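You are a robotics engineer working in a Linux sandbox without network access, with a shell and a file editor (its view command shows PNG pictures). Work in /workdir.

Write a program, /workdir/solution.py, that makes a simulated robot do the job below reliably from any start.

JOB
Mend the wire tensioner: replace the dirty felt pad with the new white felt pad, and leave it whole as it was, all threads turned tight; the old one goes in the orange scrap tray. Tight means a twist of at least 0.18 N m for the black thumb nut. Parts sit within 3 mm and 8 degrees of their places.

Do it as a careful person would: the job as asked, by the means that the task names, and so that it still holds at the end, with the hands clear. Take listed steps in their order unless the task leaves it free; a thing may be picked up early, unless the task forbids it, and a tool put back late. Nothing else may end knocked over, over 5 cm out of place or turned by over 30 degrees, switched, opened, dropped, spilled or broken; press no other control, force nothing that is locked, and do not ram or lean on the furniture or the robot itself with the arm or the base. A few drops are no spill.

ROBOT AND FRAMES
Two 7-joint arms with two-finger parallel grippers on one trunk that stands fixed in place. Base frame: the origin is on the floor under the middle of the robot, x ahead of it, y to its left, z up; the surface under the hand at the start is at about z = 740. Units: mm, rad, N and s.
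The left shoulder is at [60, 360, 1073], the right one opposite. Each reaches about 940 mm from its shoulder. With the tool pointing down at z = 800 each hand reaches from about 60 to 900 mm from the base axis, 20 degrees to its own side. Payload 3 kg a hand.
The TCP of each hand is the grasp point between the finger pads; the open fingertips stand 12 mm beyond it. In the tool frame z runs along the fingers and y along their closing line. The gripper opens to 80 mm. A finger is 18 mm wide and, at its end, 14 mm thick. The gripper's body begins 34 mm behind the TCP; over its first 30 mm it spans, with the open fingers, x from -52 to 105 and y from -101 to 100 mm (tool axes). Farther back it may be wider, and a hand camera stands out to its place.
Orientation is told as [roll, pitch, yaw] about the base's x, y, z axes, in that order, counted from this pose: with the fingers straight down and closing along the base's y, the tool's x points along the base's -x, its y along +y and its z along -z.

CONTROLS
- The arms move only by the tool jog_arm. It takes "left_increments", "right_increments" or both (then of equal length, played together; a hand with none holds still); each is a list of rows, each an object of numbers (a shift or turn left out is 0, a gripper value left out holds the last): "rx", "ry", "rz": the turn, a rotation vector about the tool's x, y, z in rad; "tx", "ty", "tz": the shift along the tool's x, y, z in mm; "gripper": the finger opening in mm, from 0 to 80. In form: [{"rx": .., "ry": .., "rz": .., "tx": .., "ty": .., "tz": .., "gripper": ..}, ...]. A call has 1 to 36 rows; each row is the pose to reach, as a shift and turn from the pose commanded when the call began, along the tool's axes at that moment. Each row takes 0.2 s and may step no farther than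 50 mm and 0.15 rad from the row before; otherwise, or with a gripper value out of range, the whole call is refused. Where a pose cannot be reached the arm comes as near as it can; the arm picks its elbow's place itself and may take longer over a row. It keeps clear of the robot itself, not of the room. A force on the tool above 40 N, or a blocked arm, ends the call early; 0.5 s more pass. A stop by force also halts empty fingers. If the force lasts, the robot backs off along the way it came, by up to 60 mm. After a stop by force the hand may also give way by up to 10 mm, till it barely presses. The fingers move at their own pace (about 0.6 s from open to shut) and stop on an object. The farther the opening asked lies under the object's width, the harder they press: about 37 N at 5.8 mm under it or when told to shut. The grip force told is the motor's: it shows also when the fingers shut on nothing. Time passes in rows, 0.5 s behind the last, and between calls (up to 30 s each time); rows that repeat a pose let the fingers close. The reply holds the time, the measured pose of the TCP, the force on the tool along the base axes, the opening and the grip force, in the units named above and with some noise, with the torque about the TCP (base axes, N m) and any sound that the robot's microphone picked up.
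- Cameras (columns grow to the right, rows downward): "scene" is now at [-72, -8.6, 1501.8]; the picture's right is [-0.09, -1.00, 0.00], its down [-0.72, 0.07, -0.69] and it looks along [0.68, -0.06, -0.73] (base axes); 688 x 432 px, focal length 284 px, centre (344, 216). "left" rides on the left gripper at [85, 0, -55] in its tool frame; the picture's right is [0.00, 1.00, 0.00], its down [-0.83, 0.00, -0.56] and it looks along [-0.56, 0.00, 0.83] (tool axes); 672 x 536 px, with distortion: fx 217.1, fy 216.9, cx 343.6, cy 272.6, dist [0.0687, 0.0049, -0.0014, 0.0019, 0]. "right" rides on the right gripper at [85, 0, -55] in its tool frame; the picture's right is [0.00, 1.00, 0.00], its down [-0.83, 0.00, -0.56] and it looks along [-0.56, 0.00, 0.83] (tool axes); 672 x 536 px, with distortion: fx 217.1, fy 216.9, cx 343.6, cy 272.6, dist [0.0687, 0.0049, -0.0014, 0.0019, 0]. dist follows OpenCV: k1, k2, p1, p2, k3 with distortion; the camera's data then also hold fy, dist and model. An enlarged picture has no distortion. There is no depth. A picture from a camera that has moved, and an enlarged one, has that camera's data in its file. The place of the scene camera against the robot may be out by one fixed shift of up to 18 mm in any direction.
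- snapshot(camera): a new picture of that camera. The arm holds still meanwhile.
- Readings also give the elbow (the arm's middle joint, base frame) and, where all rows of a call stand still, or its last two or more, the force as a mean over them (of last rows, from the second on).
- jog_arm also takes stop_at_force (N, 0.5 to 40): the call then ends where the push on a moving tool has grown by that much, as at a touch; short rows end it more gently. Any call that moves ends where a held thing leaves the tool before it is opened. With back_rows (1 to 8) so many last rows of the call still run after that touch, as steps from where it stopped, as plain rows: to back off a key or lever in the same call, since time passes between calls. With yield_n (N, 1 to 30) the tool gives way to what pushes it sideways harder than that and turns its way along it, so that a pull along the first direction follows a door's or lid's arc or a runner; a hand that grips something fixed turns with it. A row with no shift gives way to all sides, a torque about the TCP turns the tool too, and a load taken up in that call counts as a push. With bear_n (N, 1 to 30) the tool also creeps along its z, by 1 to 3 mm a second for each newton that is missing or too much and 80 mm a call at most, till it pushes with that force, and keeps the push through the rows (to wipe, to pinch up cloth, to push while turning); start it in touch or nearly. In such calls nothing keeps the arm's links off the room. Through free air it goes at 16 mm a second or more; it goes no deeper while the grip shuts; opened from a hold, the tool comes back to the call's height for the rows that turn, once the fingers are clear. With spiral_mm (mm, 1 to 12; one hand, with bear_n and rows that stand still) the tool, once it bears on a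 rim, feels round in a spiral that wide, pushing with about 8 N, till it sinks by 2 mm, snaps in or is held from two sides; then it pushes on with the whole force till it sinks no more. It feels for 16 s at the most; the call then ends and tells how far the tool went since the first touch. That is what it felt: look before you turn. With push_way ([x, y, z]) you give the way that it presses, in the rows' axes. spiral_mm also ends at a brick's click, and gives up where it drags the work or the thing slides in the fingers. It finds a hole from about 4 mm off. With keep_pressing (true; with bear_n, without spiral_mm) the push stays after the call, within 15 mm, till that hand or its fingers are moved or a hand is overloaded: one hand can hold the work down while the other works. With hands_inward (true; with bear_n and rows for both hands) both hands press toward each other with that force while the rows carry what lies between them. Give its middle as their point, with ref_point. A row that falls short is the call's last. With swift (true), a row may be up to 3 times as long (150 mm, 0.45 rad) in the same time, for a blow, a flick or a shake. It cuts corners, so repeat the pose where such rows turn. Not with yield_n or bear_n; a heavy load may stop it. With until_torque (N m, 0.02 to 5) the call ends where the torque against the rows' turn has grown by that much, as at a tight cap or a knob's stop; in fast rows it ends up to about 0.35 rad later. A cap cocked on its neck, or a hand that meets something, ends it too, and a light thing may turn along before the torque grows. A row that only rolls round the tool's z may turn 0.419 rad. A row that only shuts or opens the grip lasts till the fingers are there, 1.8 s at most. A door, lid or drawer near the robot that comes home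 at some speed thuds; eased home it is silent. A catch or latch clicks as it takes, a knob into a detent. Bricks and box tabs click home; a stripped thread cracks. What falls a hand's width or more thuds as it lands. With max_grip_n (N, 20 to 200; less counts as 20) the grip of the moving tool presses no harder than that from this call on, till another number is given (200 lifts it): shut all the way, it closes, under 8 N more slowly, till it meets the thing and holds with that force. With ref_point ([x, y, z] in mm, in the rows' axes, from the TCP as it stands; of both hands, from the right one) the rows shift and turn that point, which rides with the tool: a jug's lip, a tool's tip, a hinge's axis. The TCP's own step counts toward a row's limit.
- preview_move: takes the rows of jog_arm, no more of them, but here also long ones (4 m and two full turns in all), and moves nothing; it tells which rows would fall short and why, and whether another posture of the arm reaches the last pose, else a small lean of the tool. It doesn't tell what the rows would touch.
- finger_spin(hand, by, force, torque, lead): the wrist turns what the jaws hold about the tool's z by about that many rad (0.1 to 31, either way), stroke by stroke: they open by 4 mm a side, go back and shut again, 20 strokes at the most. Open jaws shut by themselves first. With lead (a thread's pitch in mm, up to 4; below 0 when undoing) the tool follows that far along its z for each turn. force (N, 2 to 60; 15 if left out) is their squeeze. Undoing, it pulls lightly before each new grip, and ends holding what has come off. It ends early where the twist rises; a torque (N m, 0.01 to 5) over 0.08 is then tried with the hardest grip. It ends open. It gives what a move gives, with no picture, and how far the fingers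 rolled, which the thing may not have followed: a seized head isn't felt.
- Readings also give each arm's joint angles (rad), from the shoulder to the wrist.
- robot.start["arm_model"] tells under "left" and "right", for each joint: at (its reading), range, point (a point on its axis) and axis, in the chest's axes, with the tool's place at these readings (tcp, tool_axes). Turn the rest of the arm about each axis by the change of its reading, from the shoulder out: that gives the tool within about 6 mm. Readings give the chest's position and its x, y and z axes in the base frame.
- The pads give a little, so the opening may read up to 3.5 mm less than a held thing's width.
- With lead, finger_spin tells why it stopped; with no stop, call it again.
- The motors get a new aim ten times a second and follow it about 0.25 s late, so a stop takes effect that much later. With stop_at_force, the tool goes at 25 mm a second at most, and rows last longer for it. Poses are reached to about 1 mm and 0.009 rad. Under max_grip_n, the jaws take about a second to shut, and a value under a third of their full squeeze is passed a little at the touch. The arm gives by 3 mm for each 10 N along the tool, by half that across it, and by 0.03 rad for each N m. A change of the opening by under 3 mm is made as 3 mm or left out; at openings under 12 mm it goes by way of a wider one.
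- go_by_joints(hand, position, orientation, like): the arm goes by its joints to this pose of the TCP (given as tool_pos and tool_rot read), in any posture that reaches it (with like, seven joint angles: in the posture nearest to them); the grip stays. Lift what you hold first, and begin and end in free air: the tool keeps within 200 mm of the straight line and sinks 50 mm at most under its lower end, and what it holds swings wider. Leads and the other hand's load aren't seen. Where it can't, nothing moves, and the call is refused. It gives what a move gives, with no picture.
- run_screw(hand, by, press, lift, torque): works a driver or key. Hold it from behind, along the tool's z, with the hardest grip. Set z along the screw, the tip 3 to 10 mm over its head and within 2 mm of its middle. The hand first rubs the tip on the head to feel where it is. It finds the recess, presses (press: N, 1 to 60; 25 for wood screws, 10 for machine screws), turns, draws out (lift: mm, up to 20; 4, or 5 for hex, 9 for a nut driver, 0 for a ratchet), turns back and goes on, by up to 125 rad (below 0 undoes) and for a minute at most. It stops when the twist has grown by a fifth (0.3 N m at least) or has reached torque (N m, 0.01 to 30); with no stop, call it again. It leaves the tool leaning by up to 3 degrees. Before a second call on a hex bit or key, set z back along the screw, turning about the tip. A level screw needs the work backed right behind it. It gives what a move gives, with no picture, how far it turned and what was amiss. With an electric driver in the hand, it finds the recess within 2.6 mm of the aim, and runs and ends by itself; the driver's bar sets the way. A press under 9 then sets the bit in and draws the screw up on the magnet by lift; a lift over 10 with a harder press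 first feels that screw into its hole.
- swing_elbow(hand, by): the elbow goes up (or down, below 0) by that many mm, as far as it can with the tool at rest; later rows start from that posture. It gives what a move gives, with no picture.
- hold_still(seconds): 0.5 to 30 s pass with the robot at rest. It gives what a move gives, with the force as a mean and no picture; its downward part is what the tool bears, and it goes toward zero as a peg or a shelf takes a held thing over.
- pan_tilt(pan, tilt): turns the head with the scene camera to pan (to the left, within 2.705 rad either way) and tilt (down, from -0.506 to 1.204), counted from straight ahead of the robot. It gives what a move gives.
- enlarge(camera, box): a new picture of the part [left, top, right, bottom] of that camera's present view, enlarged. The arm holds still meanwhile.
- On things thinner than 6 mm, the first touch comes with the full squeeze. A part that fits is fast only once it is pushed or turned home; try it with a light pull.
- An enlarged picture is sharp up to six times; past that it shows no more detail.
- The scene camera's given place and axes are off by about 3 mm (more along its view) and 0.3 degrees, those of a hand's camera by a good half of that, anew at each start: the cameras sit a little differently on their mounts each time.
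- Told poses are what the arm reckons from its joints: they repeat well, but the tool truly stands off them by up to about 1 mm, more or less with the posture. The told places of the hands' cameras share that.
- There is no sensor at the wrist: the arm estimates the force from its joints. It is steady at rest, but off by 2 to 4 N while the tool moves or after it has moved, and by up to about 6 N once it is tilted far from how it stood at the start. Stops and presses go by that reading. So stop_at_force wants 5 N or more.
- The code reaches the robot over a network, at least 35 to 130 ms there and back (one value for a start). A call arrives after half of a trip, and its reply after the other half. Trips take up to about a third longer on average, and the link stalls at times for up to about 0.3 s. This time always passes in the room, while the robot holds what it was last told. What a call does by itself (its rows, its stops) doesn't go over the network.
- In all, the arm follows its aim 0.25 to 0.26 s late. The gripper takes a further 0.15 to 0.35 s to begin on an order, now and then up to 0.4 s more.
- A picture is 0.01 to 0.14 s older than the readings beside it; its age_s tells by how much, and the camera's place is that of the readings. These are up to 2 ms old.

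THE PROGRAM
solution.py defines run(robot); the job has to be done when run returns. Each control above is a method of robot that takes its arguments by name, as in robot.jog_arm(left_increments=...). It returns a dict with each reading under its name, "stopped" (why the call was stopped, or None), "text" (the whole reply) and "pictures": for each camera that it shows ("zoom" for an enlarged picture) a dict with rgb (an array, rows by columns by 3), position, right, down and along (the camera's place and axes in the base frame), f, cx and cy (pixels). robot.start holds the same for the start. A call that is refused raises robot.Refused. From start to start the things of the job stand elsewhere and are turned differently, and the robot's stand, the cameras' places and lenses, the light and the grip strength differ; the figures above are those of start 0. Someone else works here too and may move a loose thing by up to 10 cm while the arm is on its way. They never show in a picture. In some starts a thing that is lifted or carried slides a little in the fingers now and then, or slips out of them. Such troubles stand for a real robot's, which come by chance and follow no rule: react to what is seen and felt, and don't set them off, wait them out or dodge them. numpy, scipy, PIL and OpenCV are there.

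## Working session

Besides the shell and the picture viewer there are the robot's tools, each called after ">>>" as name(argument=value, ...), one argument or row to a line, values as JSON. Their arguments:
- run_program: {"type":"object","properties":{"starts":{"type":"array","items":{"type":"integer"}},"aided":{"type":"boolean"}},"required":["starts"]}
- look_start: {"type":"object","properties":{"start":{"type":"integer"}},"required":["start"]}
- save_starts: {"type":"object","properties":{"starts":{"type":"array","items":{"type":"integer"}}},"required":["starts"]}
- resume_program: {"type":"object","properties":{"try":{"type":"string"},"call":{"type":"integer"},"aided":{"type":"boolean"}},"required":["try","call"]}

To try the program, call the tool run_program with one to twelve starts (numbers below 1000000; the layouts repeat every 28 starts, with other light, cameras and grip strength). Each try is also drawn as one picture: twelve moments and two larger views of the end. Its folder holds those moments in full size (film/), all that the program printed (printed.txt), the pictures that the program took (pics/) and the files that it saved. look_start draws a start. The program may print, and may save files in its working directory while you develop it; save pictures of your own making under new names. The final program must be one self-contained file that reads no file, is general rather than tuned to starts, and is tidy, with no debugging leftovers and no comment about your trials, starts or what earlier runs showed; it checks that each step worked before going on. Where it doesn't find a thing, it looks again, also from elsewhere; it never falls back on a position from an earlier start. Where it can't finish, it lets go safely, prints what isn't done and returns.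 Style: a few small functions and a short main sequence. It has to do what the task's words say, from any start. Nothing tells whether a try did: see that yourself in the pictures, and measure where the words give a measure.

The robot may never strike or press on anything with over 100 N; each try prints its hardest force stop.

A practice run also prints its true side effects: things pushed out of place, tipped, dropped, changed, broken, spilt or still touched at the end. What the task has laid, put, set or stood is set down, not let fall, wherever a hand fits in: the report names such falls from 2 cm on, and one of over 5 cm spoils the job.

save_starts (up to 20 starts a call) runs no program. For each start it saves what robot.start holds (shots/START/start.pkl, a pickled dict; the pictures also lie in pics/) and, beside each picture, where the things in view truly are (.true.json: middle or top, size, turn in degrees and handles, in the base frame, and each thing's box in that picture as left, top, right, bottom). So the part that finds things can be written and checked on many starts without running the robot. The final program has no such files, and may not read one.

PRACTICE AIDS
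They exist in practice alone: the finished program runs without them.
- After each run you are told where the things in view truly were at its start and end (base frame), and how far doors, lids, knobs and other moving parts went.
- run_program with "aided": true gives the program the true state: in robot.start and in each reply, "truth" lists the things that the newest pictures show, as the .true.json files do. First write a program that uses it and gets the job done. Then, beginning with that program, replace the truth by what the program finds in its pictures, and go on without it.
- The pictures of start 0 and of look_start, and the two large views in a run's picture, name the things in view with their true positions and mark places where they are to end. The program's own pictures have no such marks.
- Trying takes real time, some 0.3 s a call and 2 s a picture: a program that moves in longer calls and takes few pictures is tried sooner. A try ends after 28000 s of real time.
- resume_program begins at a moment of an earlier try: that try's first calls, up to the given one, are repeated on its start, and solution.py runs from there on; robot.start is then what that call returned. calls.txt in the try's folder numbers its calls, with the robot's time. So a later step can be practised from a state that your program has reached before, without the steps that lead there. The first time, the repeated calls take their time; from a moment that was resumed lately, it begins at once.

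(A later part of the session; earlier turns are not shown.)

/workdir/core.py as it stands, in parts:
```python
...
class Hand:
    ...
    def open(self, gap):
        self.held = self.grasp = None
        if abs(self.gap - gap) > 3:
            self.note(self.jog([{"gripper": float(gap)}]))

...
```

```bash
cd /workdir; md5sum final_v1.py core.py; cp final_v1.py solution.py; md5sum solution.py; wc -l solution.py; python -c "import ast;ast.parse(open('solution.py').read())"; sed -n 1,400p solution.py
```

```text
6fbdf621d5c1816d05e4fdbd14942451  final_v1.py
6fbdf621d5c1816d05e4fdbd14942451  core.py
6fbdf621d5c1816d05e4fdbd14942451  solution.py
1066 solution.py
"""Mend the wire tensioner: strip its post, scrap the dirty felt pad, fit the new one and rebuild the stack.

Lengths are in mm and angles in rad; places are in the robot's base frame.
"""
from collections import namedtuple

import cv2
import numpy as np
from scipy.spatial.transform import Rotation

# ---------------------------------------------------------------- the things of the job

# A round part: `hub` is the height of a narrow collar under its rim, `seat` its level over the bench when fitted.
Part = namedtuple("Part", "name radius height hub chamfer seat colour soft")
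WEAR_DISC = Part("pink wear disc", 17, 8.0, 0, 0.6, 26.0, "pink", False)
OLD_PAD = Part("dirty felt pad", 19, 8.7, 0, 0.6, 34.0, "dirty", True)
NEW_PAD = Part("white felt pad", 19, 8.7, 0, 0.6, 34.0, "white", True)
BRASS_DISC = Part("brass pressure disc", 17, 9.0, 0, 0.6, 42.7, "brass", False)
BUSH = Part("red spring bush", 10, 14.0, 0, 0.6, 51.7, "red", False)
NUT = Part("black thumb nut", 13, 14.0, 4, 0.8, 65.7, "black", False)
POST = Part("post", 3, 49.0, 0, 1.3, 26.0, None, False)
POST_TIP = POST.seat + POST.height
LEAD = 1.0
TIGHT = 0.18

BENCH = 740.0
PLATE_SIZE, PLATE_HEIGHT = (200, 90), 14
TRAY_SIZE, TRAY_HEIGHT, TRAY_FLOOR = (130, 110), 22, 4
BOARD_SIZE, BOARD_HEIGHT = (140, 140), 6
# Along and across the plate from the post: its middle, and (x, y, radius, height) of what stands on it.
PLATE_MIDDLE = np.array([40.0, 0.0])
AXLE_CAPS = [(68, 16, 8, 55), (112, -18, 8, 55)]
FITTINGS = AXLE_CAPS + [(68, 16, 21, 40), (112, -18, 15, 40), (-52, 10, 9, 50)]

# Ranges of log(red / green), log(blue / green) and log(green), each against the bench's colour.
COLOURS = {
    "bench": ((-0.08, 0.08), (-0.10, 0.10), (-0.40, 0.30)),
    "yellow": ((0.04, 0.32), (-4.0, -0.40), (-0.9, 0.7)),
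    "orange": ((0.48, 1.00), (-2.0, -0.35), (-1.4, 0.3)),
    "teal": ((-0.90, -0.30), (0.10, 0.36), (-1.0, 0.1)),
    "blue": ((-1.50, -0.10), (0.38, 2.0), (-2.0, 0.1)),
    "white": ((-0.09, 0.05), (-0.05, 0.18), (-0.15, 1.0)),
    "dirty": ((-0.10, 0.12), (-0.15, 0.20), (-1.5, -0.40)),
    "black": ((-0.20, 0.12), (-0.12, 0.35), (-2.5, -0.55)),
    "brass": ((0.08, 0.60), (-2.5, -0.25), (-1.0, 0.9)),
    "red": ((0.40, 2.00), (-0.33, 0.35), (-2.2, -0.1)),
}

# ---------------------------------------------------------------- the hands

UP = np.array([0.0, 0.0, 1.0])
FINGERTIP = 12.0
PAD_GIVE = 0.9
CAMERA_MOUNT = np.array([85.0, 0.0, -55.0])
# Edges of a finger's black pad in the tool frame, with y counted from its gripping face.
PAD_EDGES = [((9, 2.5, 9.72), (9, 7, 9.72)), ((9, 9.1, 8), (9, 9.1, -4.5)),
             ((7.5, 7.73, -5.6), (-8, 7.73, -5.6)), ((-9, 1, -4.93), (-9, 6.5, -4.93))]
GRIP_HEIGHT = FINGERTIP + 2.0
CARRY_HEIGHT = BENCH + 110
# Where each hand waits, clear of the work; a left hand nearer to its shoulder would swing the elbow to the wall.
REST = {"left": (560, 380, BENCH + 260), "right": (480, -420, BENCH + 260)}
# Places to look from: ahead, towards the hand's own side, and over the bench.
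VIEWPOINTS = [(490, 60, 360), (600, 60, 260), (420, 60, 260), (520, 260, 300), (520, -120, 300)]
REACH = 780.0
TRIES = 6

Pose = namedtuple("Pose", "foot axis")


class Trouble(Exception):
    """A step did not work out."""


# ---------------------------------------------------------------- geometry

def flat(x, y, z=0.0):
    return np.array([x, y, z], float)


def turned(yaw, pitch=0.0):
    return Rotation.from_euler("yz", [pitch, yaw]).as_matrix()


def square_to(way):
    """Two unit vectors (rows) at right angles to a direction."""
    return np.linalg.svd(way[None])[2][1:]


def grid(axes, reaches, step=0.7):
    """Offsets that fill a box with the given axes (rows) and half sizes."""
    ticks = [step * np.arange(-round(reach / step), round(reach / step) + 1) for reach in reaches]
    return np.stack(np.meshgrid(*ticks), -1).reshape(-1, len(reaches)) @ axes


def rim(middle, radius, axis=UP):
    """Points on a circle."""
    angle = np.linspace(0, 2 * np.pi, 16, endpoint=False)
    return middle + radius * np.c_[np.cos(angle), np.sin(angle)] @ square_to(axis)


def patch(middle, heading, size, height):
    """Points that cover the top of a flat rectangular thing."""
    x, y = np.meshgrid(*(np.linspace(-side / 2, side / 2, int(side / 8) + 2) for side in size))
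    return middle + np.c_[x.ravel(), y.ravel(), np.full(x.size, height)] @ turned(heading).T


def seat_of(part, post):
    return Pose(post + UP * part.seat, UP)


def middle_of(part, pose):
    return pose.foot + pose.axis * (part.hub + part.height) / 2


def pose_at(part, middle, axis=UP):
    return Pose(middle - axis * (part.hub + part.height) / 2, axis)


def upright(pose, degrees=6):
    return pose.axis[2] > np.cos(np.radians(degrees))


# ---------------------------------------------------------------- pictures

def sample(image, pixels):
    """Bilinear lookup at a two-dimensional array of pixel positions."""
    return cv2.remap(image, pixels.astype(np.float32), None, cv2.INTER_LINEAR, borderMode=cv2.BORDER_REPLICATE)


class View:
    """A hand camera's picture, with the camera's place and the solids of the hand that block its sight."""

    def __init__(self, picture, origin, solids, bench_colour=None):
        self.rgb = np.asarray(picture["rgb"], np.float32)
        self.origin, self.solids = origin, solids
        self.axes = np.array([picture["right"], picture["down"], picture["along"]], float)
        self.focal = np.array([picture["f"], picture.get("fy", picture["f"])])
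        self.centre = np.array([picture["cx"], picture["cy"]]) - 0.5
        self.dist = picture.get("dist")
        self.soft = cv2.GaussianBlur(np.sqrt(self.rgb), (0, 0), 1.0)
        self.bench_colour = bench_colour
        if bench_colour is None:
            self.bench_colour = np.median(self.rgb[:len(self.rgb) // 2].reshape(-1, 3), 0)

    def project(self, points):
        seen = (np.asarray(points, float) - self.origin) @ self.axes.T
        xy = np.clip(seen[..., :2] / np.maximum(seen[..., 2:], 1e-3), -5, 5)
        if self.dist is not None:
            k1, k2, p1, p2, k3 = self.dist
            x, y = np.moveaxis(xy, -1, 0)
            r2 = x * x + y * y
            gain = 1 + r2 * (k1 + r2 * (k2 + r2 * k3))
            xy = np.stack([x * gain + 2 * p1 * x * y + p2 * (r2 + 2 * x * x),
                           y * gain + p1 * (r2 + 2 * y * y) + 2 * p2 * x * y], -1)
        return xy * self.focal + self.centre

    def scale(self, points):
        """Pixels per mm at these points."""
        return self.focal[0] / np.median((points - self.origin) @ self.axes[2])

    def shows(self, pixels, margin=4):
        return np.all((pixels >= margin) & (pixels < np.array(self.rgb.shape[1::-1]) - margin), -1)

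    def normals(self, points, tangents):
        """Unit vectors across the pictured edges."""
        along = self.project(points + 0.1 * tangents) - self.project(points)
        return along[:, ::-1] * [1, -1] / np.maximum(np.linalg.norm(along, axis=1, keepdims=True), 1e-9)

    def has_colour(self, points, colour, shade=0.0):
        """Which of a two-dimensional array of points are pictured in that colour, or darker by up to the shade."""
        pixels = self.project(points)
        red, green, blue = np.moveaxis(np.log((sample(self.rgb, pixels) + 4) / (self.bench_colour + 4)), -1, 0)
        inside = self.shows(pixels, 1)
        for value, (low, high), slack in zip((red - green, blue - green, green), COLOURS[colour], (0, 0, shade)):
            inside &= (value > low - slack) & (value < high)
        return inside


# ---------------------------------------------------------------- finding things by colour, seen from above

CELL = 2.0
MAP = np.moveaxis(np.mgrid[240:960:CELL, -560:560:CELL, 0:1], 0, -1)[:, :, 0]
HAND_ROW = 325


def colour_map(view, colour, height):
    """Where on a level over the bench a wide picture shows that colour, clear of the hand itself."""
    points = MAP + UP * (BENCH + height)
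    return view.has_colour(points, colour) & (view.project(points)[..., 1] < HAND_ROW)


def find_rectangle(view, colour, size, height):
    """The middle and the direction of the long side of a coloured rectangle, or None."""
    mask = cv2.morphologyEx(colour_map(view, colour, height).astype(np.uint8), cv2.MORPH_OPEN, np.ones((3, 3)))
    best, least = None, 16.0
    for contour in cv2.findContours(mask, cv2.RETR_EXTERNAL, cv2.CHAIN_APPROX_NONE)[0]:
        points = MAP[contour[:, 0, 1], contour[:, 0, 0], :2].astype(np.float32)
        middle, sides, degrees = cv2.minAreaRect(points)
        misfit = np.abs(np.sort(sides)[::-1] - size).max()
        if misfit < least and cv2.contourArea(points) > 0.55 * np.prod(size):
            best, least = (flat(*middle, BENCH), np.radians(degrees + 90 * (sides[0] < sides[1]))), misfit
    return best


def find_post(view):
    """The foot of the post at bench level and the plate's direction from there to the pulleys, or None."""
    plate = find_rectangle(view, "yellow", PLATE_SIZE, PLATE_HEIGHT - 4)
    if plate is None:
        return None
    around = grid(np.eye(3), (6, 6, 0), 2.0)
    options = []
    for heading in (plate[1], plate[1] + np.pi):
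        post = plate[0] - turned(heading) @ flat(*PLATE_MIDDLE)
        caps = post + np.array([(x, y, top - 4) for x, y, _, top in AXLE_CAPS]) @ turned(heading).T
        options.append((view.has_colour(caps[:, None] + around, "blue").mean(), heading, post))
    share, heading, post = max(options, key=lambda option: option[0])
    return (post, heading) if share > 0.15 else None


def blobs_like(view, part, most=4):
    """Places where a wide picture shows a patch of the part's colour and size that stands out, the best first."""
    height = 4 + part.height / 2
    tint = sample(view.soft, view.project(MAP + UP * (BENCH + height)))
    core = (2 * round(0.6 * part.radius / CELL) + 1,) * 2
    around = np.round(rim(0, part.radius + 7)[:, :2] / CELL).astype(int)
    contrasts = [np.linalg.norm(cv2.blur(tint, core) - np.roll(tint, shift, (0, 1)), axis=-1) for shift in around]
    fill = cv2.blur(colour_map(view, part.colour, height).astype(np.float32), core)
    score = cv2.GaussianBlur(fill ** 2 * np.minimum(np.sort(contrasts, 0)[2], 2.0), (0, 0), 2)
    places = []
    while len(places) < most and score.max() > 0.2:
        place = MAP[np.unravel_index(score.argmax(), score.shape)]
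        places.append(place + UP * (BENCH + height))
        score[np.linalg.norm(MAP - place, axis=-1) < 2 * part.radius] = 0
    return places


def bare_spots(view):
    """Places with bare bench all round them."""
    bare = cv2.medianBlur(colour_map(view, "bench", 0).astype(np.uint8), 5)
    roomy = cv2.distanceTransform(bare, cv2.DIST_L2, 5) * CELL > 55
    return MAP[roomy & (MAP[..., 0] > 360) & (MAP[..., 0] < 680)][::7] + UP * BENCH


# ---------------------------------------------------------------- measuring things by their edges

SIDEWAYS = grid(np.eye(3), (10, 10, 0))


def cylinder(part, pose, extra_height=0.0):
    """A test for points inside a part."""
    def inside(points):
        rise = (points - pose.foot) @ pose.axis
        spread = ((points - pose.foot) ** 2).sum(-1) - rise ** 2
        return (rise > part.hub + 0.3) & (rise < part.height + extra_height + 0.4) & (spread < (part.radius + 0.4) ** 2)
    return inside


def unblocked(points, eye, solids):
    """Which points can be seen from the eye past the solids."""
    way = (eye - points) / np.linalg.norm(eye - points, axis=1, keepdims=True)
    probes = points[:, None] + way[:, None] * np.arange(0.5, 90, 1.0)[:, None]
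    free = np.ones(len(points), bool)
    for inside in solids:
        free &= ~inside(probes).any(1)
    return free


def outline(part, pose, view, solids=(), squash=np.eye(3)):
    """The visible points of a part's silhouette, and the silhouette's direction at each."""
    axis, base, height = pose.axis, pose.axis * part.hub, part.height - part.hub
    eye = np.linalg.solve(squash, view.origin - pose.foot) - base
    front = eye - axis * (eye @ axis)
    distance = np.linalg.norm(front)
    front, above = front / distance, eye @ axis - height / 2
    side = np.cross(axis, front)
    angle = np.linspace(0, 2 * np.pi, int(4 * part.radius) + 8, endpoint=False) + 0.01
    outward = np.outer(np.cos(angle), front) + np.outer(np.sin(angle), side)
    facing = distance * np.cos(angle) - part.radius
    on_face = np.abs(facing) > abs(above)
    rise = part.chamfer * ~on_face
    points = [outward * (part.radius - part.chamfer * on_face)[:, None]
              + np.outer(np.where(facing * above < 0, height - rise, rise), axis)]
    tangents = [np.cross(axis, outward)]
    if distance > part.radius:
        levels = np.arange(part.chamfer + 0.5, height - part.chamfer, 1.5)
        graze = np.arccos(part.radius / distance)
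        for sign in (-1, 1):
            points.append(part.radius * (np.cos(graze) * front + sign * np.sin(graze) * side) + np.outer(levels, axis))
            tangents.append(np.tile(axis, (len(levels), 1)))
    points, tangents = pose.foot + (base + np.vstack(points)) @ squash, np.vstack(tangents) @ squash
    seen = view.shows(view.project(points)) & unblocked(points, view.origin, [*solids, *view.solids])
    return points[seen], tangents[seen]


def edge_offsets(view, points, tangents, reach):
    """How far the nearest strong edge lies from each model point, across the edge and in mm, and its contrast."""
    scale, normals = view.scale(points), view.normals(points, tangents)
    steps = np.arange(-np.ceil(reach * scale) - 2, np.ceil(reach * scale) + 3)
    lines = view.project(points)[:, None] + normals[:, None] * steps[:, None]
    profile = sum(sample(view.soft, lines + k * normals[:, None, ::-1] * [1, -1]) for k in (-3, -1.5, 0, 1.5, 3)) / 5
    slope = np.linalg.norm(profile[:, 2:] - profile[:, :-2], axis=-1)
    before, at, after, steps = slope[:, :-2], slope[:, 1:-1], slope[:, 2:], steps[2:-2]
    merit = ((at >= before) & (at > after)) * np.sqrt(at) * np.exp(-0.7 * (steps / (reach * scale)) ** 2)
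    best = np.arange(len(points)), merit.argmax(1)
    finer = 0.5 * (before - after)[best] / np.minimum((before - 2 * at + after)[best], -1e-6)
    return (steps[best[1]] + np.clip(finer, -1, 1)) / scale, at[best] * (merit[best] > 0)


def best_offset(view, points, tangents, offsets, slack=0.6):
    """The offset that lays the model's edges on the most contrast, and that contrast."""
    if len(points) < 8:
        return np.zeros(3), 0.0
    across = view.normals(points, tangents) * max(slack * view.scale(points), 1.5)
    pixels = view.project(points + offsets[:, None])
    contrast = np.linalg.norm(sample(view.soft, pixels + across) - sample(view.soft, pixels - across), axis=-1)
    score = np.sqrt(np.minimum(contrast, 3)).mean(1)
    return offsets[score.argmax()], score.max()


def fit_edges(views, edges, guess, spread, tilt=1e-4, offsets=None):
    """Move a pose till edges(pose, view) lie on the edges in the views.

    `spread` (mm) and `tilt` (rad) say how sure the guess is; `offsets` are tried first, in the last view.
    Returns the pose and the share of the outline that was found."""
    pose, share = guess, 0.0
    if offsets is not None:
        pose = Pose(guess.foot + best_offset(views[-1], *edges(guess, views[-1]), offsets)[0], guess.axis)
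    sureness = np.r_[np.broadcast_to(spread, 3), [tilt] * 3] ** -2.0
    for reach in (2.0, 1.5, 1.0, 0.7, 0.5, 0.5):
        slopes, misses, contrasts = [], [], []
        for view in views:
            points, tangents = edges(pose, view)
            if len(points) < 8:
                return pose, 0.0
            motions = np.array([np.broadcast_to(way, points.shape) for way in np.eye(3)]
                               + [np.cross(way, points - pose.foot) for way in np.eye(3)])
            moved = (view.project(points + 0.001 * motions) - view.project(points)) / 0.001
            slopes.append((moved * view.normals(points, tangents)).sum(-1).T / view.scale(points))
            miss, contrast = edge_offsets(view, points, tangents, reach)
            misses.append(miss)
            contrasts.append(contrast)
        slopes, misses, contrasts = np.vstack(slopes), np.concatenate(misses), np.concatenate(contrasts)
        to_guess, step = np.r_[guess.foot - pose.foot, np.cross(pose.axis, guess.axis)], np.zeros(6)
        trust = 4 * np.clip(contrasts / 0.8, 0, 1) ** 2
        for _ in range(8):
            weight = trust / (1 + ((misses - slopes @ step) / (0.25 * reach)) ** 2) ** 2
            step = np.linalg.solve(slopes.T @ (slopes * weight[:, None]) + np.diag(sureness),
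                                   slopes.T @ (weight * misses) + sureness * to_guess)
        pose = Pose(pose.foot + step[:3], Rotation.from_rotvec(step[3:]).apply(pose.axis))
        share = np.mean((np.abs(misses - slopes @ step) < 0.3) & (contrasts > 0.25))
    return pose, share


def colour_share(view, part, pose):
    """How much of the part's upper face is pictured in its colour."""
    top = pose.foot + pose.axis * part.height
    face = np.array([rim(top, part.radius * share, pose.axis) for share in (0.6, 0.7, 0.8)])
    return view.has_colour(face, part.colour, shade=0.5).mean()


def measure_part(view, part, guess, spread, tilt=1e-4, offsets=None, least=0.55, **shape):
    """The part's pose near the guess, or None if the view shows less than the least share of its outline there."""
    pose, share = fit_edges([view], lambda at, _: outline(part, at, view, **shape), guess, spread, tilt, offsets)
    return pose if share > least and colour_share(view, part, pose) > 0.3 else None


def search_part(views, part, place):
    """The pose of a part that lies in any way on the first of two views' line of sight to a place, or None."""
    sight = (place - views[0].origin) / np.linalg.norm(place - views[0].origin)
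    searches = grid(square_to(sight), (14, 14), 1.4), np.outer(np.arange(-60, 15, 1.5), sight)
    axes = [turned(2.4 * k, np.arccos(1 - k / 80)) @ UP for k in range(80)]
    guesses = []
    for axis in axes:
        middle, merit = place, 0.0
        for view, offsets in zip(views, searches):
            offset, contrast = best_offset(view, *outline(part, pose_at(part, middle, axis), view), offsets, 1.2)
            middle, merit = middle + offset, merit + contrast
        guesses.append((merit, pose_at(part, middle, axis)))
    guesses = [guesses[0], *sorted(guesses, key=lambda guess: -guess[0])[:5]]
    fits = [fit_edges(views, lambda at, view: outline(part, at, view), guess, 5.0, 0.3) for _, guess in guesses]
    pose, share = max(fits, key=lambda fit: fit[1] + 0.05 * upright(fit[0]))
    if share < 0.55 or max(colour_share(view, part, pose) for view in views) < 0.3:
        return None
    # The outline doesn't tell the two ends apart: the hub is where it is seen to stand out, else underneath.
    ends = [pose_at(part, middle_of(part, pose), sign * pose.axis) for sign in (1, -1)]
    hubs = [np.array([rim(end.foot + end.axis, part.radius / 3, end.axis)]) for end in ends]
    seen = [sum(view.has_colour(hub, part.colour).mean() for view in views) if part.hub else 0 for hub in hubs]
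    return ends[np.argmax([share + end.axis[2] for share, end in zip(seen, ends)])]


def measure_post(view, stack, guess, spread, cover=None):
    """The foot of the post that carries the stack, perhaps under one more part, or None."""
    def edges_of(parts):
        def edges(pose, _):
            solids = {part: cylinder(part, seat_of(part, pose.foot)) for part in [POST, *stack]}
            if cover:
                solids[cover] = cylinder(cover, seat_of(cover, pose.foot), 9.0 * (cover is NUT))
            lines = [outline(part, seat_of(part, pose.foot), view,
                             [solid for other, solid in solids.items() if other is not part]) for part in parts]
            return tuple(np.vstack(column) for column in zip(*lines))
```

```bash
cd /workdir; sed -n 400,740p solution.py
```

```text
            return tuple(np.vstack(column) for column in zip(*lines))
        return edges

    pose = Pose(guess, UP)
    for _ in range(2):
        start = Pose(flat(*pose.foot[:2], guess[2]), UP)
        pose, share = fit_edges([view], edges_of([POST, *stack]), start, (8, 8, spread), offsets=SIDEWAYS)
    # The farther from the guess, the more of the outline has to show.
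    if share < 0.47 + np.linalg.norm(pose.foot - guess) / 60:
        return None
    # The discs have play on the post, so its own outline has the last word.
    return fit_edges([view], edges_of([POST]), pose, (0.5, 0.5, 0.01))[0].foot


# ---------------------------------------------------------------- moving a hand

def pointing_down(yaw, pitch=0.0):
    """The tool's axes (columns) with the fingers down; a pitch about their closing line lifts the camera."""
    return turned(yaw, pitch) @ np.diag([-1.0, 1.0, -1.0])


def finger_reach(opening, depth):
    """How far out a finger reaches along its closing line, at a depth along the tool's z."""
    return opening / 2 + 14 + np.clip(-depth - 3, 0, 40)


def opening_for(part):
    return 2 * part.radius + 16


def clearance(points, tcp, axes, opening):
    """How near the fingers and the gripper's body come, sideways, to any of the points that they could touch."""
    x, y, depth = ((points - tcp) @ axes).T
    fingers = np.maximum(np.abs(x) - 10, np.abs(y) - finger_reach(opening, depth))[depth < FINGERTIP + 0.5]
    body = np.maximum(np.maximum(-52 - x, x - 105), np.abs(y) - 101)[depth < -30]
    return min(fingers.min(initial=np.inf), body.min(initial=np.inf))


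class Hand:
    """One arm with its gripper and camera."""

    def __init__(self, robot, side):
        self.robot, self.side = robot, side
        self.outward = 1 if side == "left" else -1
        self.arm = robot.start["arm_model"][side]
        self.mount, self.bench_colour = CAMERA_MOUNT, None
        self.yaws = -self.outward * np.radians(np.arange(-45, 136, 7.5))
        self.held = self.grasp = self.lost = None
        self.pitch = 0.0
        self.note(robot.start)
        self.aim, self.aim_axes = self.pos, self.axes
        self.wide, self.wide_axes = self.view(robot.start["pictures"][side]), self.axes

    def note(self, reply):
        self.pos = np.array(reply[self.side + "_tool_pos"], float)
        self.axes = Rotation.from_euler("xyz", reply[self.side + "_tool_rot"]).as_matrix() @ pointing_down(0)
        self.gap = reply[self.side + "_finger_gap"]
        self.joints = np.array(reply[self.side + "_joint angles"])
        return reply

    @property
    def yaw(self):
        """The hand's turn about the vertical, counted the way that its wrist is wound."""
        reach = self.pos - self.arm["point"][0]
        rough = np.arctan2(reach[1], reach[0]) + self.joints[6] * np.sign(self.arm["axis"][6][2])
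        exact = np.arctan2(-self.axes[0, 1], self.axes[1, 1])
        return rough + (exact - rough + np.pi) % (2 * np.pi) - np.pi

    def beyond_reach(self, point):
        """The level shift by which a wrist over that point lies too far from the shoulder."""
        way = (point - self.arm["point"][0]) * [1, 1, 0]
        return way * max(1 - REACH / np.linalg.norm(way), 0)

    def rebase(self, reply):
        """Take the measured pose for the commanded one."""
        self.note(reply)
        self.aim, self.aim_axes = self.pos, self.axes
        return reply["stopped"]

    def jog(self, rows, **options):
        return self.robot.jog_arm(**{self.side + "_increments": rows}, **options)

    def move(self, target, axes=None, step=35.0, **options):
        """Go straight to a pose; returns why the move was stopped, or None."""
        axes = self.aim_axes if axes is None else axes
        shift = self.aim_axes.T @ (target - self.aim)
        turn = Rotation.from_matrix(self.aim_axes.T @ axes).as_rotvec()
        count = int(np.ceil(max(np.linalg.norm(shift) / step, np.linalg.norm(turn) / 0.13, 1)))
        if count > 35:
            halfway = self.aim_axes @ Rotation.from_rotvec(turn / 2).as_matrix()
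            return (self.move((self.aim + target) / 2, halfway, step, **options)
                    or self.move(target, axes, step, **options))
        rows = [dict(zip(("tx", "ty", "tz", "rx", "ry", "rz"), (np.r_[shift, turn] * k / count).tolist()))
                for k in [*range(1, count + 1), count]]
        reply = self.note(self.jog(rows, **options))
        if reply["stopped"] or np.linalg.norm(self.pos - target) > 2:
            self.rebase(reply)
        else:
            self.aim = (target + self.pos) / 2
            self.aim_axes = Rotation.from_matrix([axes, self.axes]).mean().as_matrix()
        self.check_hold()
        return reply["stopped"]

    def go(self, target, yaw=None, step=35.0):
        """A move through free air that has to arrive."""
        yaw = self.yaw if yaw is None else yaw
        if abs(yaw - self.yaw) > 2.5:
            self.go(self.aim, (yaw + self.yaw) / 2)
        for _ in range(2):
            stopped = self.move(target, pointing_down(yaw, self.pitch), step)
            if np.linalg.norm(self.pos - target) < 2:
                return
            if stopped:
                break
        raise Trouble(f"the {self.side} hand did not reach {np.round(target)}: {stopped}")

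    def align(self, target, tolerance):
        """Go to a place and trim the hand till it stands closely over it."""
        yaw = self.yaw
        for _ in range(4):
            self.go(target, yaw)
            if np.linalg.norm((self.pos - target)[:2]) < tolerance:
                break

    def rise(self, height=CARRY_HEIGHT):
        if self.pos[2] < height - 2:
            self.go(flat(*self.aim[:2], height), step=15.0)

    def travel(self, target, yaw=0.0, pitch=0.0):
        """Go over the things on the bench to a place; below the carrying height, go down to it by feel."""
        self.rise()
        self.pitch = pitch
        self.go(flat(*target[:2], max(target[2], CARRY_HEIGHT)), yaw)
        if target[2] < CARRY_HEIGHT and not self.lower(target[2], 5.0):
            raise Trouble(f"something is in the way of the {self.side} hand")

    def lower(self, height, step, force=7.0):
        """Go straight down till something is felt; returns whether the hand got to that height."""
        target = flat(*self.aim[:2], height)
        for _ in range(3):
            before = self.pos[2]
            if not self.move(target, pointing_down(self.yaw, self.pitch), step, stop_at_force=force):
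                return True
            if before - self.pos[2] < 1.0:
                break
            step = min(step, 1.0)
        return False

    def untwist(self):
        """Take the twist out of the upper arm, which long turning of the wrist leaves there; needs free air."""
        twist = self.joints[2]
        if abs(twist) > 0.2 and not self.held:
            like = self.joints + [twist, 0, -twist, 0, -self.joints[4], 0, 0]
            self.rebase(self.robot.go_by_joints(hand=self.side, position=self.pos.tolist(), orientation=[0, 0, 0],
                                                like=like.tolist()))

    def open(self, gap):
        self.held = self.grasp = None
        if abs(self.gap - gap) > 3:
            self.note(self.jog([{"gripper": float(gap)}]))

    def grip(self, part, pose):
        """Shut the fingers on a part, which brings it to the middle of their closing line."""
        reply = self.note(self.jog([{"gripper": 0.0}], max_grip_n=20 if part.soft else 35))
        if reply["stopped"]:
            self.rebase(reply)
        self.held, closing = part, self.axes[:, 1]
        self.check_hold()
        self.carry(Pose(pose.foot - closing * (closing @ (middle_of(part, pose) - self.pos)), pose.axis))

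    def carry(self, pose):
        """Remember the held part's pose, in the tool frame."""
        self.grasp = Pose((pose.foot - self.pos) @ self.axes, pose.axis @ self.axes)

    def carried(self):
        return Pose(self.pos + self.axes @ self.grasp.foot, self.axes @ self.grasp.axis)

    def check_hold(self):
        part = self.held
        if part and not -(12 if part.soft else 4) < self.gap - 2 * part.radius < 2:
            self.lost = part if self.grasp else None
            self.held = self.grasp = None
            raise Trouble(f"the {part.name} is not in the {self.side} hand")

    def spin(self, angle, **options):
        """Turn the nut along its thread; returns why the turning stopped, or an empty text."""
        return self.rebase(self.robot.finger_spin(hand=self.side, by=angle, lead=float(np.sign(angle) * LEAD),
                                                  **options)) or ""

    def view(self, picture):
        pos, axes, gap = self.pos, self.axes, self.gap

        def fingers(points):
            x, y, depth = np.moveaxis((points - pos) @ axes, -1, 0)
            return ((np.abs(x) < 10) & (depth < FINGERTIP) & (np.abs(y) < finger_reach(gap, depth))
                    & (np.abs(y) > gap / 2 - 0.5 + np.maximum(-depth - 10, 0) / 2))
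        return View(picture, pos + axes @ self.mount, [fingers], self.bench_colour)

    def look(self):
        """A wide picture."""
        return self.view(self.robot.snapshot(camera=self.side)["pictures"][self.side])

    def zoom(self, point, half_size):
        """An enlarged picture of what lies within half_size of a point."""
        spot = self.wide.origin + self.wide_axes @ ((point - self.pos) @ self.axes - self.mount)
        half = max(half_size * self.wide.scale(spot[None]), 40) * np.array([1.25, 1.0])
        size = np.array(self.wide.rgb.shape[1::-1])
        middle = np.clip(self.wide.project(spot), half, size - half)
        reply = self.robot.enlarge(camera=self.side, box=np.r_[middle - half, middle + half].astype(int).tolist())
        return self.view(reply["pictures"]["zoom"])

    def examine(self, part, place, viewpoint):
        """Picture a place from either side of a viewpoint; the part's pose if it lies there, else None."""
        views = []
        for aside in (flat(30, 30 * self.outward), flat(-30, -30 * self.outward)):
            self.travel(viewpoint + aside - self.beyond_reach(viewpoint + aside))
            views.append(self.zoom(place, part.radius + 30))
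        return search_part(views, part, place)

    def calibrate(self):
        """Find where the camera sits on the hand, from how it sees the finger pads; returns whether that worked."""
        self.open(60)
        view, closing = self.zoom(self.pos, 42), self.axes[:, 1]
        ends = np.array([(np.array(edge) + [0, self.gap / 2, 0]) * [1, sign, 1]
                         for sign in (-1, 1) for edge in PAD_EDGES]) @ self.axes.T
        points = np.linspace(ends[:, 0], ends[:, 1], 12).reshape(-1, 3)
        tangents = np.tile(ends[:, 1] - ends[:, 0], (12, 1))

        def edges(pose, _):
            return pose.foot + Rotation.from_rotvec(np.cross(closing, pose.axis)).apply(points), tangents

        offsets = grid(view.axes * [[1], [1], [2]], (8, 8, 4))
        pose, share = fit_edges([view], edges, Pose(self.pos, closing), 10, 0.012, offsets)
        if share > 0.6:
            self.mount = self.mount - (pose.foot - self.pos) @ self.axes
        return share > 0.6

    def measure_grasp(self):
        """Measure how the held part sits in the fingers; a soft one is squeezed to the width of their gap."""
        part, before, closing = self.held, self.carried(), self.axes[:, 1]
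        view = self.zoom(middle_of(part, before), part.radius + 10)
        squeeze = part.soft * (1 - (self.gap + PAD_GIVE) / (2 * part.radius))
        squash = np.eye(3) + squeeze * (np.outer(before.axis, before.axis) / 4 - np.outer(closing, closing))
        offsets = grid(self.axes.T, (9, 0, 9))
        pose = measure_part(view, part, before, 0.4, 0.03, squash=squash)
        if pose is None or np.linalg.norm(pose.foot - before.foot) > 0.8:
            pose = measure_part(view, part, before, 5.0, 0.3, offsets, squash=squash)
        if pose is None:
            raise Trouble(f"the {part.name} sits badly in the fingers")
        self.carry(pose)


# ---------------------------------------------------------------- what is where on the bench

class Bench:
    """What is known of the things on the bench, and the looks that keep it true."""

    def __init__(self):
        self.post = self.heading = self.tray = self.board = None
        self.stack = [WEAR_DISC, OLD_PAD, BRASS_DISC, BUSH, NUT]
        self.places, self.spots, self.post_level = {}, [], {}

    def survey(self, hand, near=None):
        """Yield wide pictures of the bench from one viewpoint after another, beginning over a given place."""
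        viewpoints = [flat(x, y * hand.outward, BENCH + z) for x, y, z in VIEWPOINTS]
        if near is not None:
            viewpoints.insert(0, flat(np.clip(near[0] - 60, 440, 640), np.clip(near[1], -320, 320), BENCH + 200))
        for viewpoint in viewpoints:
            hand.travel(viewpoint - hand.beyond_reach(viewpoint))
            hand.untwist()
            view = hand.look()
            if hand.bench_colour is None:
                hand.bench_colour = view.bench_colour
            self.tray = find_rectangle(view, "orange", TRAY_SIZE, TRAY_HEIGHT - 4) or self.tray
            self.board = find_rectangle(view, "teal", BOARD_SIZE, BOARD_HEIGHT) or self.board
            self.spots = bare_spots(view)
            yield view

    def at_post(self, pose):
        return np.linalg.norm((pose.foot - self.post)[:2]) < 8

    def in_tray(self, pose):
        inside = self.tray and np.abs((pose.foot - self.tray[0]) @ turned(self.tray[1]))
        return self.tray and np.all(inside < [TRAY_SIZE[0] / 2 - 20, TRAY_SIZE[1] / 2 - 20, TRAY_HEIGHT - 4])

    def obstacles(self, spare=None):
        """Points on top of all that stands on the bench, but for the spared part or post."""
        axes = turned(self.heading)
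        points = [patch(self.post + axes @ flat(*PLATE_MIDDLE), self.heading, PLATE_SIZE, PLATE_HEIGHT)]
        points += [rim(self.post + axes @ flat(x, y, height), radius) for x, y, radius, height in FITTINGS]
        if spare is not POST:
            points += [rim(self.post + UP * (part.seat + part.height), part.radius) for part in [POST, *self.stack]]
        points += [rim(pose.foot + pose.axis * part.height, part.radius, pose.axis)
                   for part, pose in self.places.items() if part is not spare and not self.at_post(pose)]
        if self.board:
            points.append(patch(*self.board, BOARD_SIZE, BOARD_HEIGHT))
        if self.tray:
            top = patch(*self.tray, TRAY_SIZE, TRAY_HEIGHT)
            inside = np.abs((top - self.tray[0]) @ turned(self.tray[1]))[:, :2]
            points.append(top[(inside > np.array(TRAY_SIZE) / 2 - 1).any(1)])
        return np.vstack(points)

    def way_in(self, hand, foot, part, spare):
        """The best turn of the hand for taking a standing part straight from above, and whether that can be done."""
        points, tcp = self.obstacles(spare), foot + UP * (GRIP_HEIGHT + 1)
        room = np.array([clearance(points, tcp, pointing_down(yaw), opening_for(part)) for yaw in hand.yaws])
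        best = np.argmax(np.minimum(room, 10) - 0.5 * np.abs(hand.yaws))
        return hand.yaws[best], room[best] > 0 and np.linalg.norm(hand.beyond_reach(foot)) < 15

    def view_post(self, hand, cover):
        """Hover over the post and measure its place; returns the close view, or None if it isn't there."""
        yaw, _ = self.way_in(hand, self.post + UP * OLD_PAD.seat, OLD_PAD, POST)
        hand.travel(flat(*self.post[:2], CARRY_HEIGHT), yaw)
        view = hand.zoom(self.post + UP * 62, 42)
        if hand.held:
            hand.measure_grasp()
            view.solids.append(cylinder(hand.held, hand.carried()))
        level = self.post_level.get(hand)
        post = measure_post(view, [part for part in self.stack if part is not cover],
                            flat(*self.post[:2], level or BENCH), 0.15 if level else 3.0, cover)
        if post is None:
            return None
        self.post = post
        self.post_level.setdefault(hand, post[2])
        return view

    def locate_post(self, hand, cover=None):
        """Measure the post where it was last seen, else look for it all over the bench."""
        view = self.view_post(hand, cover) if self.post is not None else None
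        viewpoints = self.survey(hand)
        while view is None:
            wide = next(viewpoints, None)
            if wide is None:
                raise Trouble("the tensioner's post is not found")
            found = find_post(wide)
            if found:
                self.post, self.heading = found
                view = self.view_post(hand, cover)
        return view

    def locate_tray(self, hand):
```

```bash
cd /workdir; sed -n 740,1066p solution.py
```

```text
    def locate_tray(self, hand):
        """Hover over the tray and return the middle of its floor."""
        viewpoints = self.survey(hand)
        while self.tray or next(viewpoints, None):
            if self.tray:
                hand.travel(self.tray[0] + flat(20, 0, 160))
                self.tray = find_rectangle(hand.look(), "orange", TRAY_SIZE, TRAY_HEIGHT - 4)
                if self.tray:
                    return self.tray[0] + UP * TRAY_FLOOR
        raise Trouble("the scrap tray is not found")

    def find_on_post(self, hand, part):
        """The part's pose if it is the uppermost on the post, else None."""
        view = self.locate_post(hand, part)
        seat = seat_of(part, self.post)
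        if part is NUT:
            pose = measure_part(view, part, seat, (1, 1, 8), offsets=np.outer(np.arange(-1, 11, 0.5), UP))
        else:
            pose = measure_part(view, part, seat, (1, 1, 0.3), solids=[cylinder(POST, seat_of(POST, self.post))])
        if pose and (np.linalg.norm((pose.foot - seat.foot)[:2]) > 2 or abs(pose.foot[2] - seat.foot[2]) > 11):
            pose = None
        self.stack = [other for other in self.stack if other is not part] + [part] * bool(pose)
        if pose:
            self.places.pop(part, None)
        return pose

    def find_at(self, hand, part, foot, least=0.9):
        """Hover over a place on the bench; the part's pose if it stands there, else None."""
        yaw, free = self.way_in(hand, foot, part, part)
        high = flat(*foot[:2], CARRY_HEIGHT) - hand.beyond_reach(foot)
        hand.travel(foot + UP * (GRIP_HEIGHT + 45) if free else high, yaw)
        view = hand.zoom(foot + UP * part.height / 2, part.radius + 16)
        pose = measure_part(view, part, Pose(foot, UP), (8, 8, 2), offsets=SIDEWAYS, least=least)
        upside_down = pose and part.hub and pose.foot[2] < self.post_level[hand] - part.hub / 3
        return pose_at(part, middle_of(part, pose), -UP) if upside_down else pose

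    def confirm(self, hand, part, rough):
        """Measure from close by a part that was seen from afar; its pose, or None."""
        pose = self.find_at(hand, part, rough.foot) if upright(rough) else None
        if pose is None:
            pose = hand.examine(part, middle_of(part, rough), flat(*rough.foot[:2], CARRY_HEIGHT))
            if pose and upright(pose):
                pose = self.find_at(hand, part, pose.foot, least=0.55)
        return pose

    def search(self, hand, part, near):
        """Look for a loose part, first near a place and then all over the bench; returns its pose."""
        for wide in self.survey(hand, near):
            viewpoint = hand.aim
            for place in blobs_like(wide, part):
                rough = hand.examine(part, place, viewpoint)
                pose = rough and self.confirm(hand, part, rough)
                if pose:
                    return pose
        raise Trouble(f"the {part.name} is not found")

    def find(self, hand, part):
        """Where the part is now; the hand is left hovering over it."""
        last, pose = self.places.pop(part, None), None
        if last and not self.at_post(last):
            pose = self.find_at(hand, part, last.foot)
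        if pose is None and (last or part in self.stack):
            pose = self.find_on_post(hand, part)
        if pose is None:
            pose = self.search(hand, part, last.foot if last else self.board and self.board[0])
        self.places[part] = pose
        return pose

    def free_spot(self, hand, part, pitch=0.0):
        """A bare place near the post with room for the hand; a hand that holds something goes by the last look."""
        viewpoints = self.survey(hand)
        while hand.held and len(self.spots) or next(viewpoints, None):
            spots, points, self.spots = self.spots, self.obstacles(part), []
            reach = np.linalg.norm((spots - hand.arm["point"][0])[:, :2], axis=1)
            cost = np.linalg.norm(spots - self.post, axis=1) + 0.3 * np.abs(reach - 480) + 1000 * (reach > 720)
            for spot in spots[np.argsort(cost)]:
                if clearance(points, spot + UP * GRIP_HEIGHT, pointing_down(0.0, pitch), 80) > 20:
                    self.spots = spots[np.linalg.norm(spots - spot, axis=1) > 60]
                    return spot
        raise Trouble("there is no free place on the bench")


# ---------------------------------------------------------------- handling the parts

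def take_hold(bench, hand, part, pose, height=GRIP_HEIGHT):
    """Lower the open fingers round the part that the hand hovers over, look once more and grip it."""
    hand.open(opening_for(part))
    hand.align(flat(*pose.foot[:2], hand.aim[2]), 1.0)
    if not hand.lower(pose.foot[2] + height, 5.0):
        raise Trouble(f"the fingers met something beside the {part.name}")
    solids = [cylinder(POST, seat_of(POST, bench.post))] * (part in bench.stack)
    view = hand.zoom(middle_of(part, pose), part.radius + 8)
    pose = measure_part(view, part, pose, (2, 2, 0.3), solids=solids)
    if pose is None:
        raise Trouble(f"the {part.name} is not between the fingers")
    if np.linalg.norm((pose.foot - hand.pos)[:2]) > 0.8:
        hand.align(pose.foot + UP * height, 0.8)
    hand.grip(part, pose)


def set_down(bench, hand, spot, yaw=0.0, pitch=0.0):
    """Stand the held part on a spot, by feel, and let go."""
    part = hand.held
    hand.travel(flat(*spot[:2], CARRY_HEIGHT), yaw, pitch)
    pose = hand.carried()
    lowest = max(FINGERTIP - 4, 3 - 105 * np.sin(pitch) - 34 * np.cos(pitch))
    hang = max(hand.pos[2] - rim(pose.foot, part.radius, pose.axis)[:, 2].min(), GRIP_HEIGHT, lowest)
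    if hand.lower(spot[2] + hang + 12, 5.0):
        hand.lower(spot[2] + lowest, 0.8, 5.0)
    if hand.pos[2] > spot[2] + hang + 9:
        raise Trouble(f"something lies where the {part.name} is to go")
    bench.places[part] = Pose(flat(*hand.carried().foot[:2], spot[2]), UP)
    hand.open(2 * part.radius + 10)
    hand.rise(hand.pos[2] + 25)


def stand_up(bench, hand, part, pose):
    """Take a part that leans, lies on its side or is hemmed in with a pitched hand, and stand it in the open."""
    points, options = bench.obstacles(part), []
    for yaw in hand.yaws:
        forward, askew, up = pose.axis @ turned(yaw)
        lean = (np.arctan2(forward, up) + 2) % (2 * np.pi) - 2
        for pitch in np.radians(np.arange(-20, 41, 10)):
            back = turned(yaw, pitch) @ UP
            tcp = middle_of(part, pose) + 8 * back
            room = clearance(points, tcp + 4 * UP, pointing_down(yaw, pitch), 2 * part.radius + 10)
            release = np.clip(pitch - lean, np.radians(-35), np.radians(40))
            cost = (np.linalg.norm(hand.beyond_reach(tcp + 200 * back)) - min(room, 5) + 30 * askew ** 2
                    + 10 * (pitch - lean - release) ** 2 + abs(pitch) + abs(release) + abs(yaw) / 2)
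            options.append((cost, yaw, pitch, release, tcp))
    _, yaw, pitch, release, tcp = min(options, key=lambda option: option[0])
    spot = bench.free_spot(hand, part, release)
    hand.open(2 * part.radius + 10)
    hand.travel(flat(*tcp[:2], CARRY_HEIGHT), yaw, pitch)
    hand.lower(tcp[2], 3.0)
    if hand.pos[2] > tcp[2] + 6:
        raise Trouble(f"the fingers do not get to the {part.name}")
    hand.grip(part, pose)
    set_down(bench, hand, spot, 0.0, release)


def make_ready(bench, hand, part, pose):
    """Stand a found part up if it can't be taken straight from above; returns its pose after that."""
    for _ in range(3):
        if part in bench.stack or upright(pose) and bench.way_in(hand, pose.foot, part, part)[1]:
            return pose
        stand_up(bench, hand, part, pose)
        pose = bench.find(hand, part)
    raise Trouble(f"the {part.name} does not stand up")


def unscrew(hand):
    """Turn the held nut till it comes off the post."""
    hand.held = None
    for _ in range(5):
        if "come off" in hand.spin(-20.0, force=30):
            hand.held = NUT
            hand.carry(Pose(hand.pos - UP * (GRIP_HEIGHT + 1), UP))
            return
    raise Trouble("the thumb nut does not come off")


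def run_down(hand):
    """Turn the held nut down the post till it meets the stack."""
    hand.held = None
    for _ in range(4):
        if "twist" in hand.spin(20.0, force=25, torque=0.12):
            return


def tighten(hand):
    """Twist the held nut well past tight and three times over, since the arm feels the twist only roughly."""
    hand.held, stops = None, 0
    for factor in (1.75, 1.75, 1.75, 1.6, 1.5, 1.5):
        stops += "twist" in hand.spin(1.0, force=60, torque=factor * TIGHT)
        if stops == 3:
            return
    raise Trouble("the thumb nut is not tight")


def fetch(bench, hand, part, pose):
    """Pick up the part that the hand hovers over, from the bench or off the post."""
    on_post = part in bench.stack
    screwed = on_post and part is NUT
    take_hold(bench, hand, part, make_ready(bench, hand, part, pose), GRIP_HEIGHT - 2 * screwed)
    if screwed:
        unscrew(hand)
    if on_post:
        bench.stack.remove(part)
        hand.go(flat(*hand.aim[:2], bench.post[2] + POST_TIP + GRIP_HEIGHT + 8), step=4.0)
    hand.rise()


def slide_on(bench, hand, depth):
    """Lower the held part over the post till its foot is that high over the bench."""
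    part = hand.held
    bench.locate_post(hand)
    if not upright(hand.carried(), 5):
        raise Trouble(f"the {part.name} has tilted in the fingers")
    offset = hand.pos - hand.carried().foot
    hand.align(bench.post + UP * (POST_TIP + 3) + offset, 0.4)
    home = bench.post[2] + depth + offset[2]
    if hand.lower(max(home, bench.post[2] + POST_TIP - 5 + offset[2]) - 1, 1.0, 5.0):
        hand.lower(home - 4, 2.0)
    if hand.pos[2] > home + 1.2:
        hand.rebase(hand.jog([{}] * 3, bear_n=8, spiral_mm=3))
        hand.check_hold()
    if hand.pos[2] > home + 4:
        raise Trouble(f"the {part.name} does not go over the post")
    bench.places[part] = hand.carried()


def check_seated(bench, hand, part, tolerance):
    """Let go of a part on the post and see that it is down on its seat; returns its pose."""
    hand.open(opening_for(part))
    pose = bench.find_on_post(hand, part)
    if pose is None or pose.foot[2] > bench.post[2] + part.seat + tolerance:
        raise Trouble(f"the {part.name} is not on its seat")
    return pose


def let_go(bench, hand):
    """Note where a part was lost, or stand a held one on the bench; then open the hand and lift it clear."""
    if hand.lost:
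        bench.places[hand.lost], hand.lost = Pose(flat(*hand.pos[:2], BENCH), UP), None
    if hand.held:
        hand.rise()
        set_down(bench, hand, bench.free_spot(hand, hand.held))
    hand.open(max(hand.gap, 44))
    hand.rise()


def withdraw(bench, hand):
    """Take a hand away from the work, empty."""
    let_go(bench, hand)
    if np.linalg.norm(hand.pos - REST[hand.side]) > 5:
        hand.travel(flat(*REST[hand.side]))


def take_over(bench, hand, other):
    """Make room for a hand; before its first work, calibrate its camera and find the post with it."""
    withdraw(bench, other)
    if hand not in bench.post_level:
        if not any(hand.calibrate() for _ in bench.survey(hand)):
            raise Trouble(f"the {hand.side} camera does not show the fingers clearly")
        bench.locate_post(hand)


# ---------------------------------------------------------------- the steps of the job

def take_off(bench, hand, part):
    """Take the uppermost part off the post and stand it on the bench."""
    spot = bench.free_spot(hand, part)
    pose = bench.find(hand, part)
    if part in bench.stack:
        fetch(bench, hand, part, pose)
        set_down(bench, hand, spot)
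        pose = bench.find(hand, part)
    make_ready(bench, hand, part, pose)
    if part in bench.stack:
        raise Trouble(f"the {part.name} is still on the post")


def scrap(bench, hand, part):
    """Take the uppermost part off the post and lay it in the scrap tray."""
    pose = bench.find(hand, part)
    if not bench.in_tray(pose):
        fetch(bench, hand, part, pose)
        spot = bench.locate_tray(hand)
        set_down(bench, hand, spot, bench.way_in(hand, spot, part, part)[0])
        pose = bench.find(hand, part)
    bench.locate_tray(hand)
    if not bench.in_tray(pose):
        raise Trouble(f"the {part.name} does not lie in the tray")


def put_on(bench, hand, part):
    """Fetch a part and lay it on its seat on the post."""
    pose = bench.find(hand, part)
    if part not in bench.stack:
        fetch(bench, hand, part, pose)
        slide_on(bench, hand, part.seat)
    check_seated(bench, hand, part, 1.5)


def screw_on(bench, hand, part):
    """Fetch the nut, run it down the post and turn it tight."""
    pose = bench.find(hand, part)
    if part in bench.stack:
        take_hold(bench, hand, part, pose, GRIP_HEIGHT - 2)
    else:
        fetch(bench, hand, part, pose)
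        slide_on(bench, hand, POST_TIP - 2.3)
    run_down(hand)
    take_hold(bench, hand, part, check_seated(bench, hand, part, 2.5), GRIP_HEIGHT - 4)
    tighten(hand)
    check_seated(bench, hand, part, 2.5)


def describe(step, part):
    return f"{step.__name__.replace('_', ' ')} the {part.name}"


def attempt(action, bench, hand, *details):
    """Carry an action out, starting it afresh when it goes wrong; returns whether it worked."""
    for tries in range(TRIES):
        try:
            if tries:
                let_go(bench, hand)
            action(bench, hand, *details)
            return True
        except (Trouble, hand.robot.Refused) as trouble:
            print(f"Setback: {trouble}")
    return False


def run(robot):
    bench, left, right = Bench(), Hand(robot, "left"), Hand(robot, "right")
    other = {left: right, right: left}
    steps = [(take_off, left, NUT), (take_off, left, BUSH), (take_off, left, BRASS_DISC), (scrap, right, OLD_PAD),
             (put_on, left, NEW_PAD), (put_on, left, BRASS_DISC), (put_on, left, BUSH), (screw_on, left, NUT)]
    undone = []
    for step, hand, part in steps:
        if undone or not (attempt(take_over, bench, hand, other[hand]) and attempt(step, bench, hand, part)):
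            undone.append(describe(step, part))
    undone += [f"clear the {hand.side} hand" for hand in other if not attempt(withdraw, bench, hand)]
    print("Not done: " + "; ".join(undone) if undone else "The tensioner is mended.")
```

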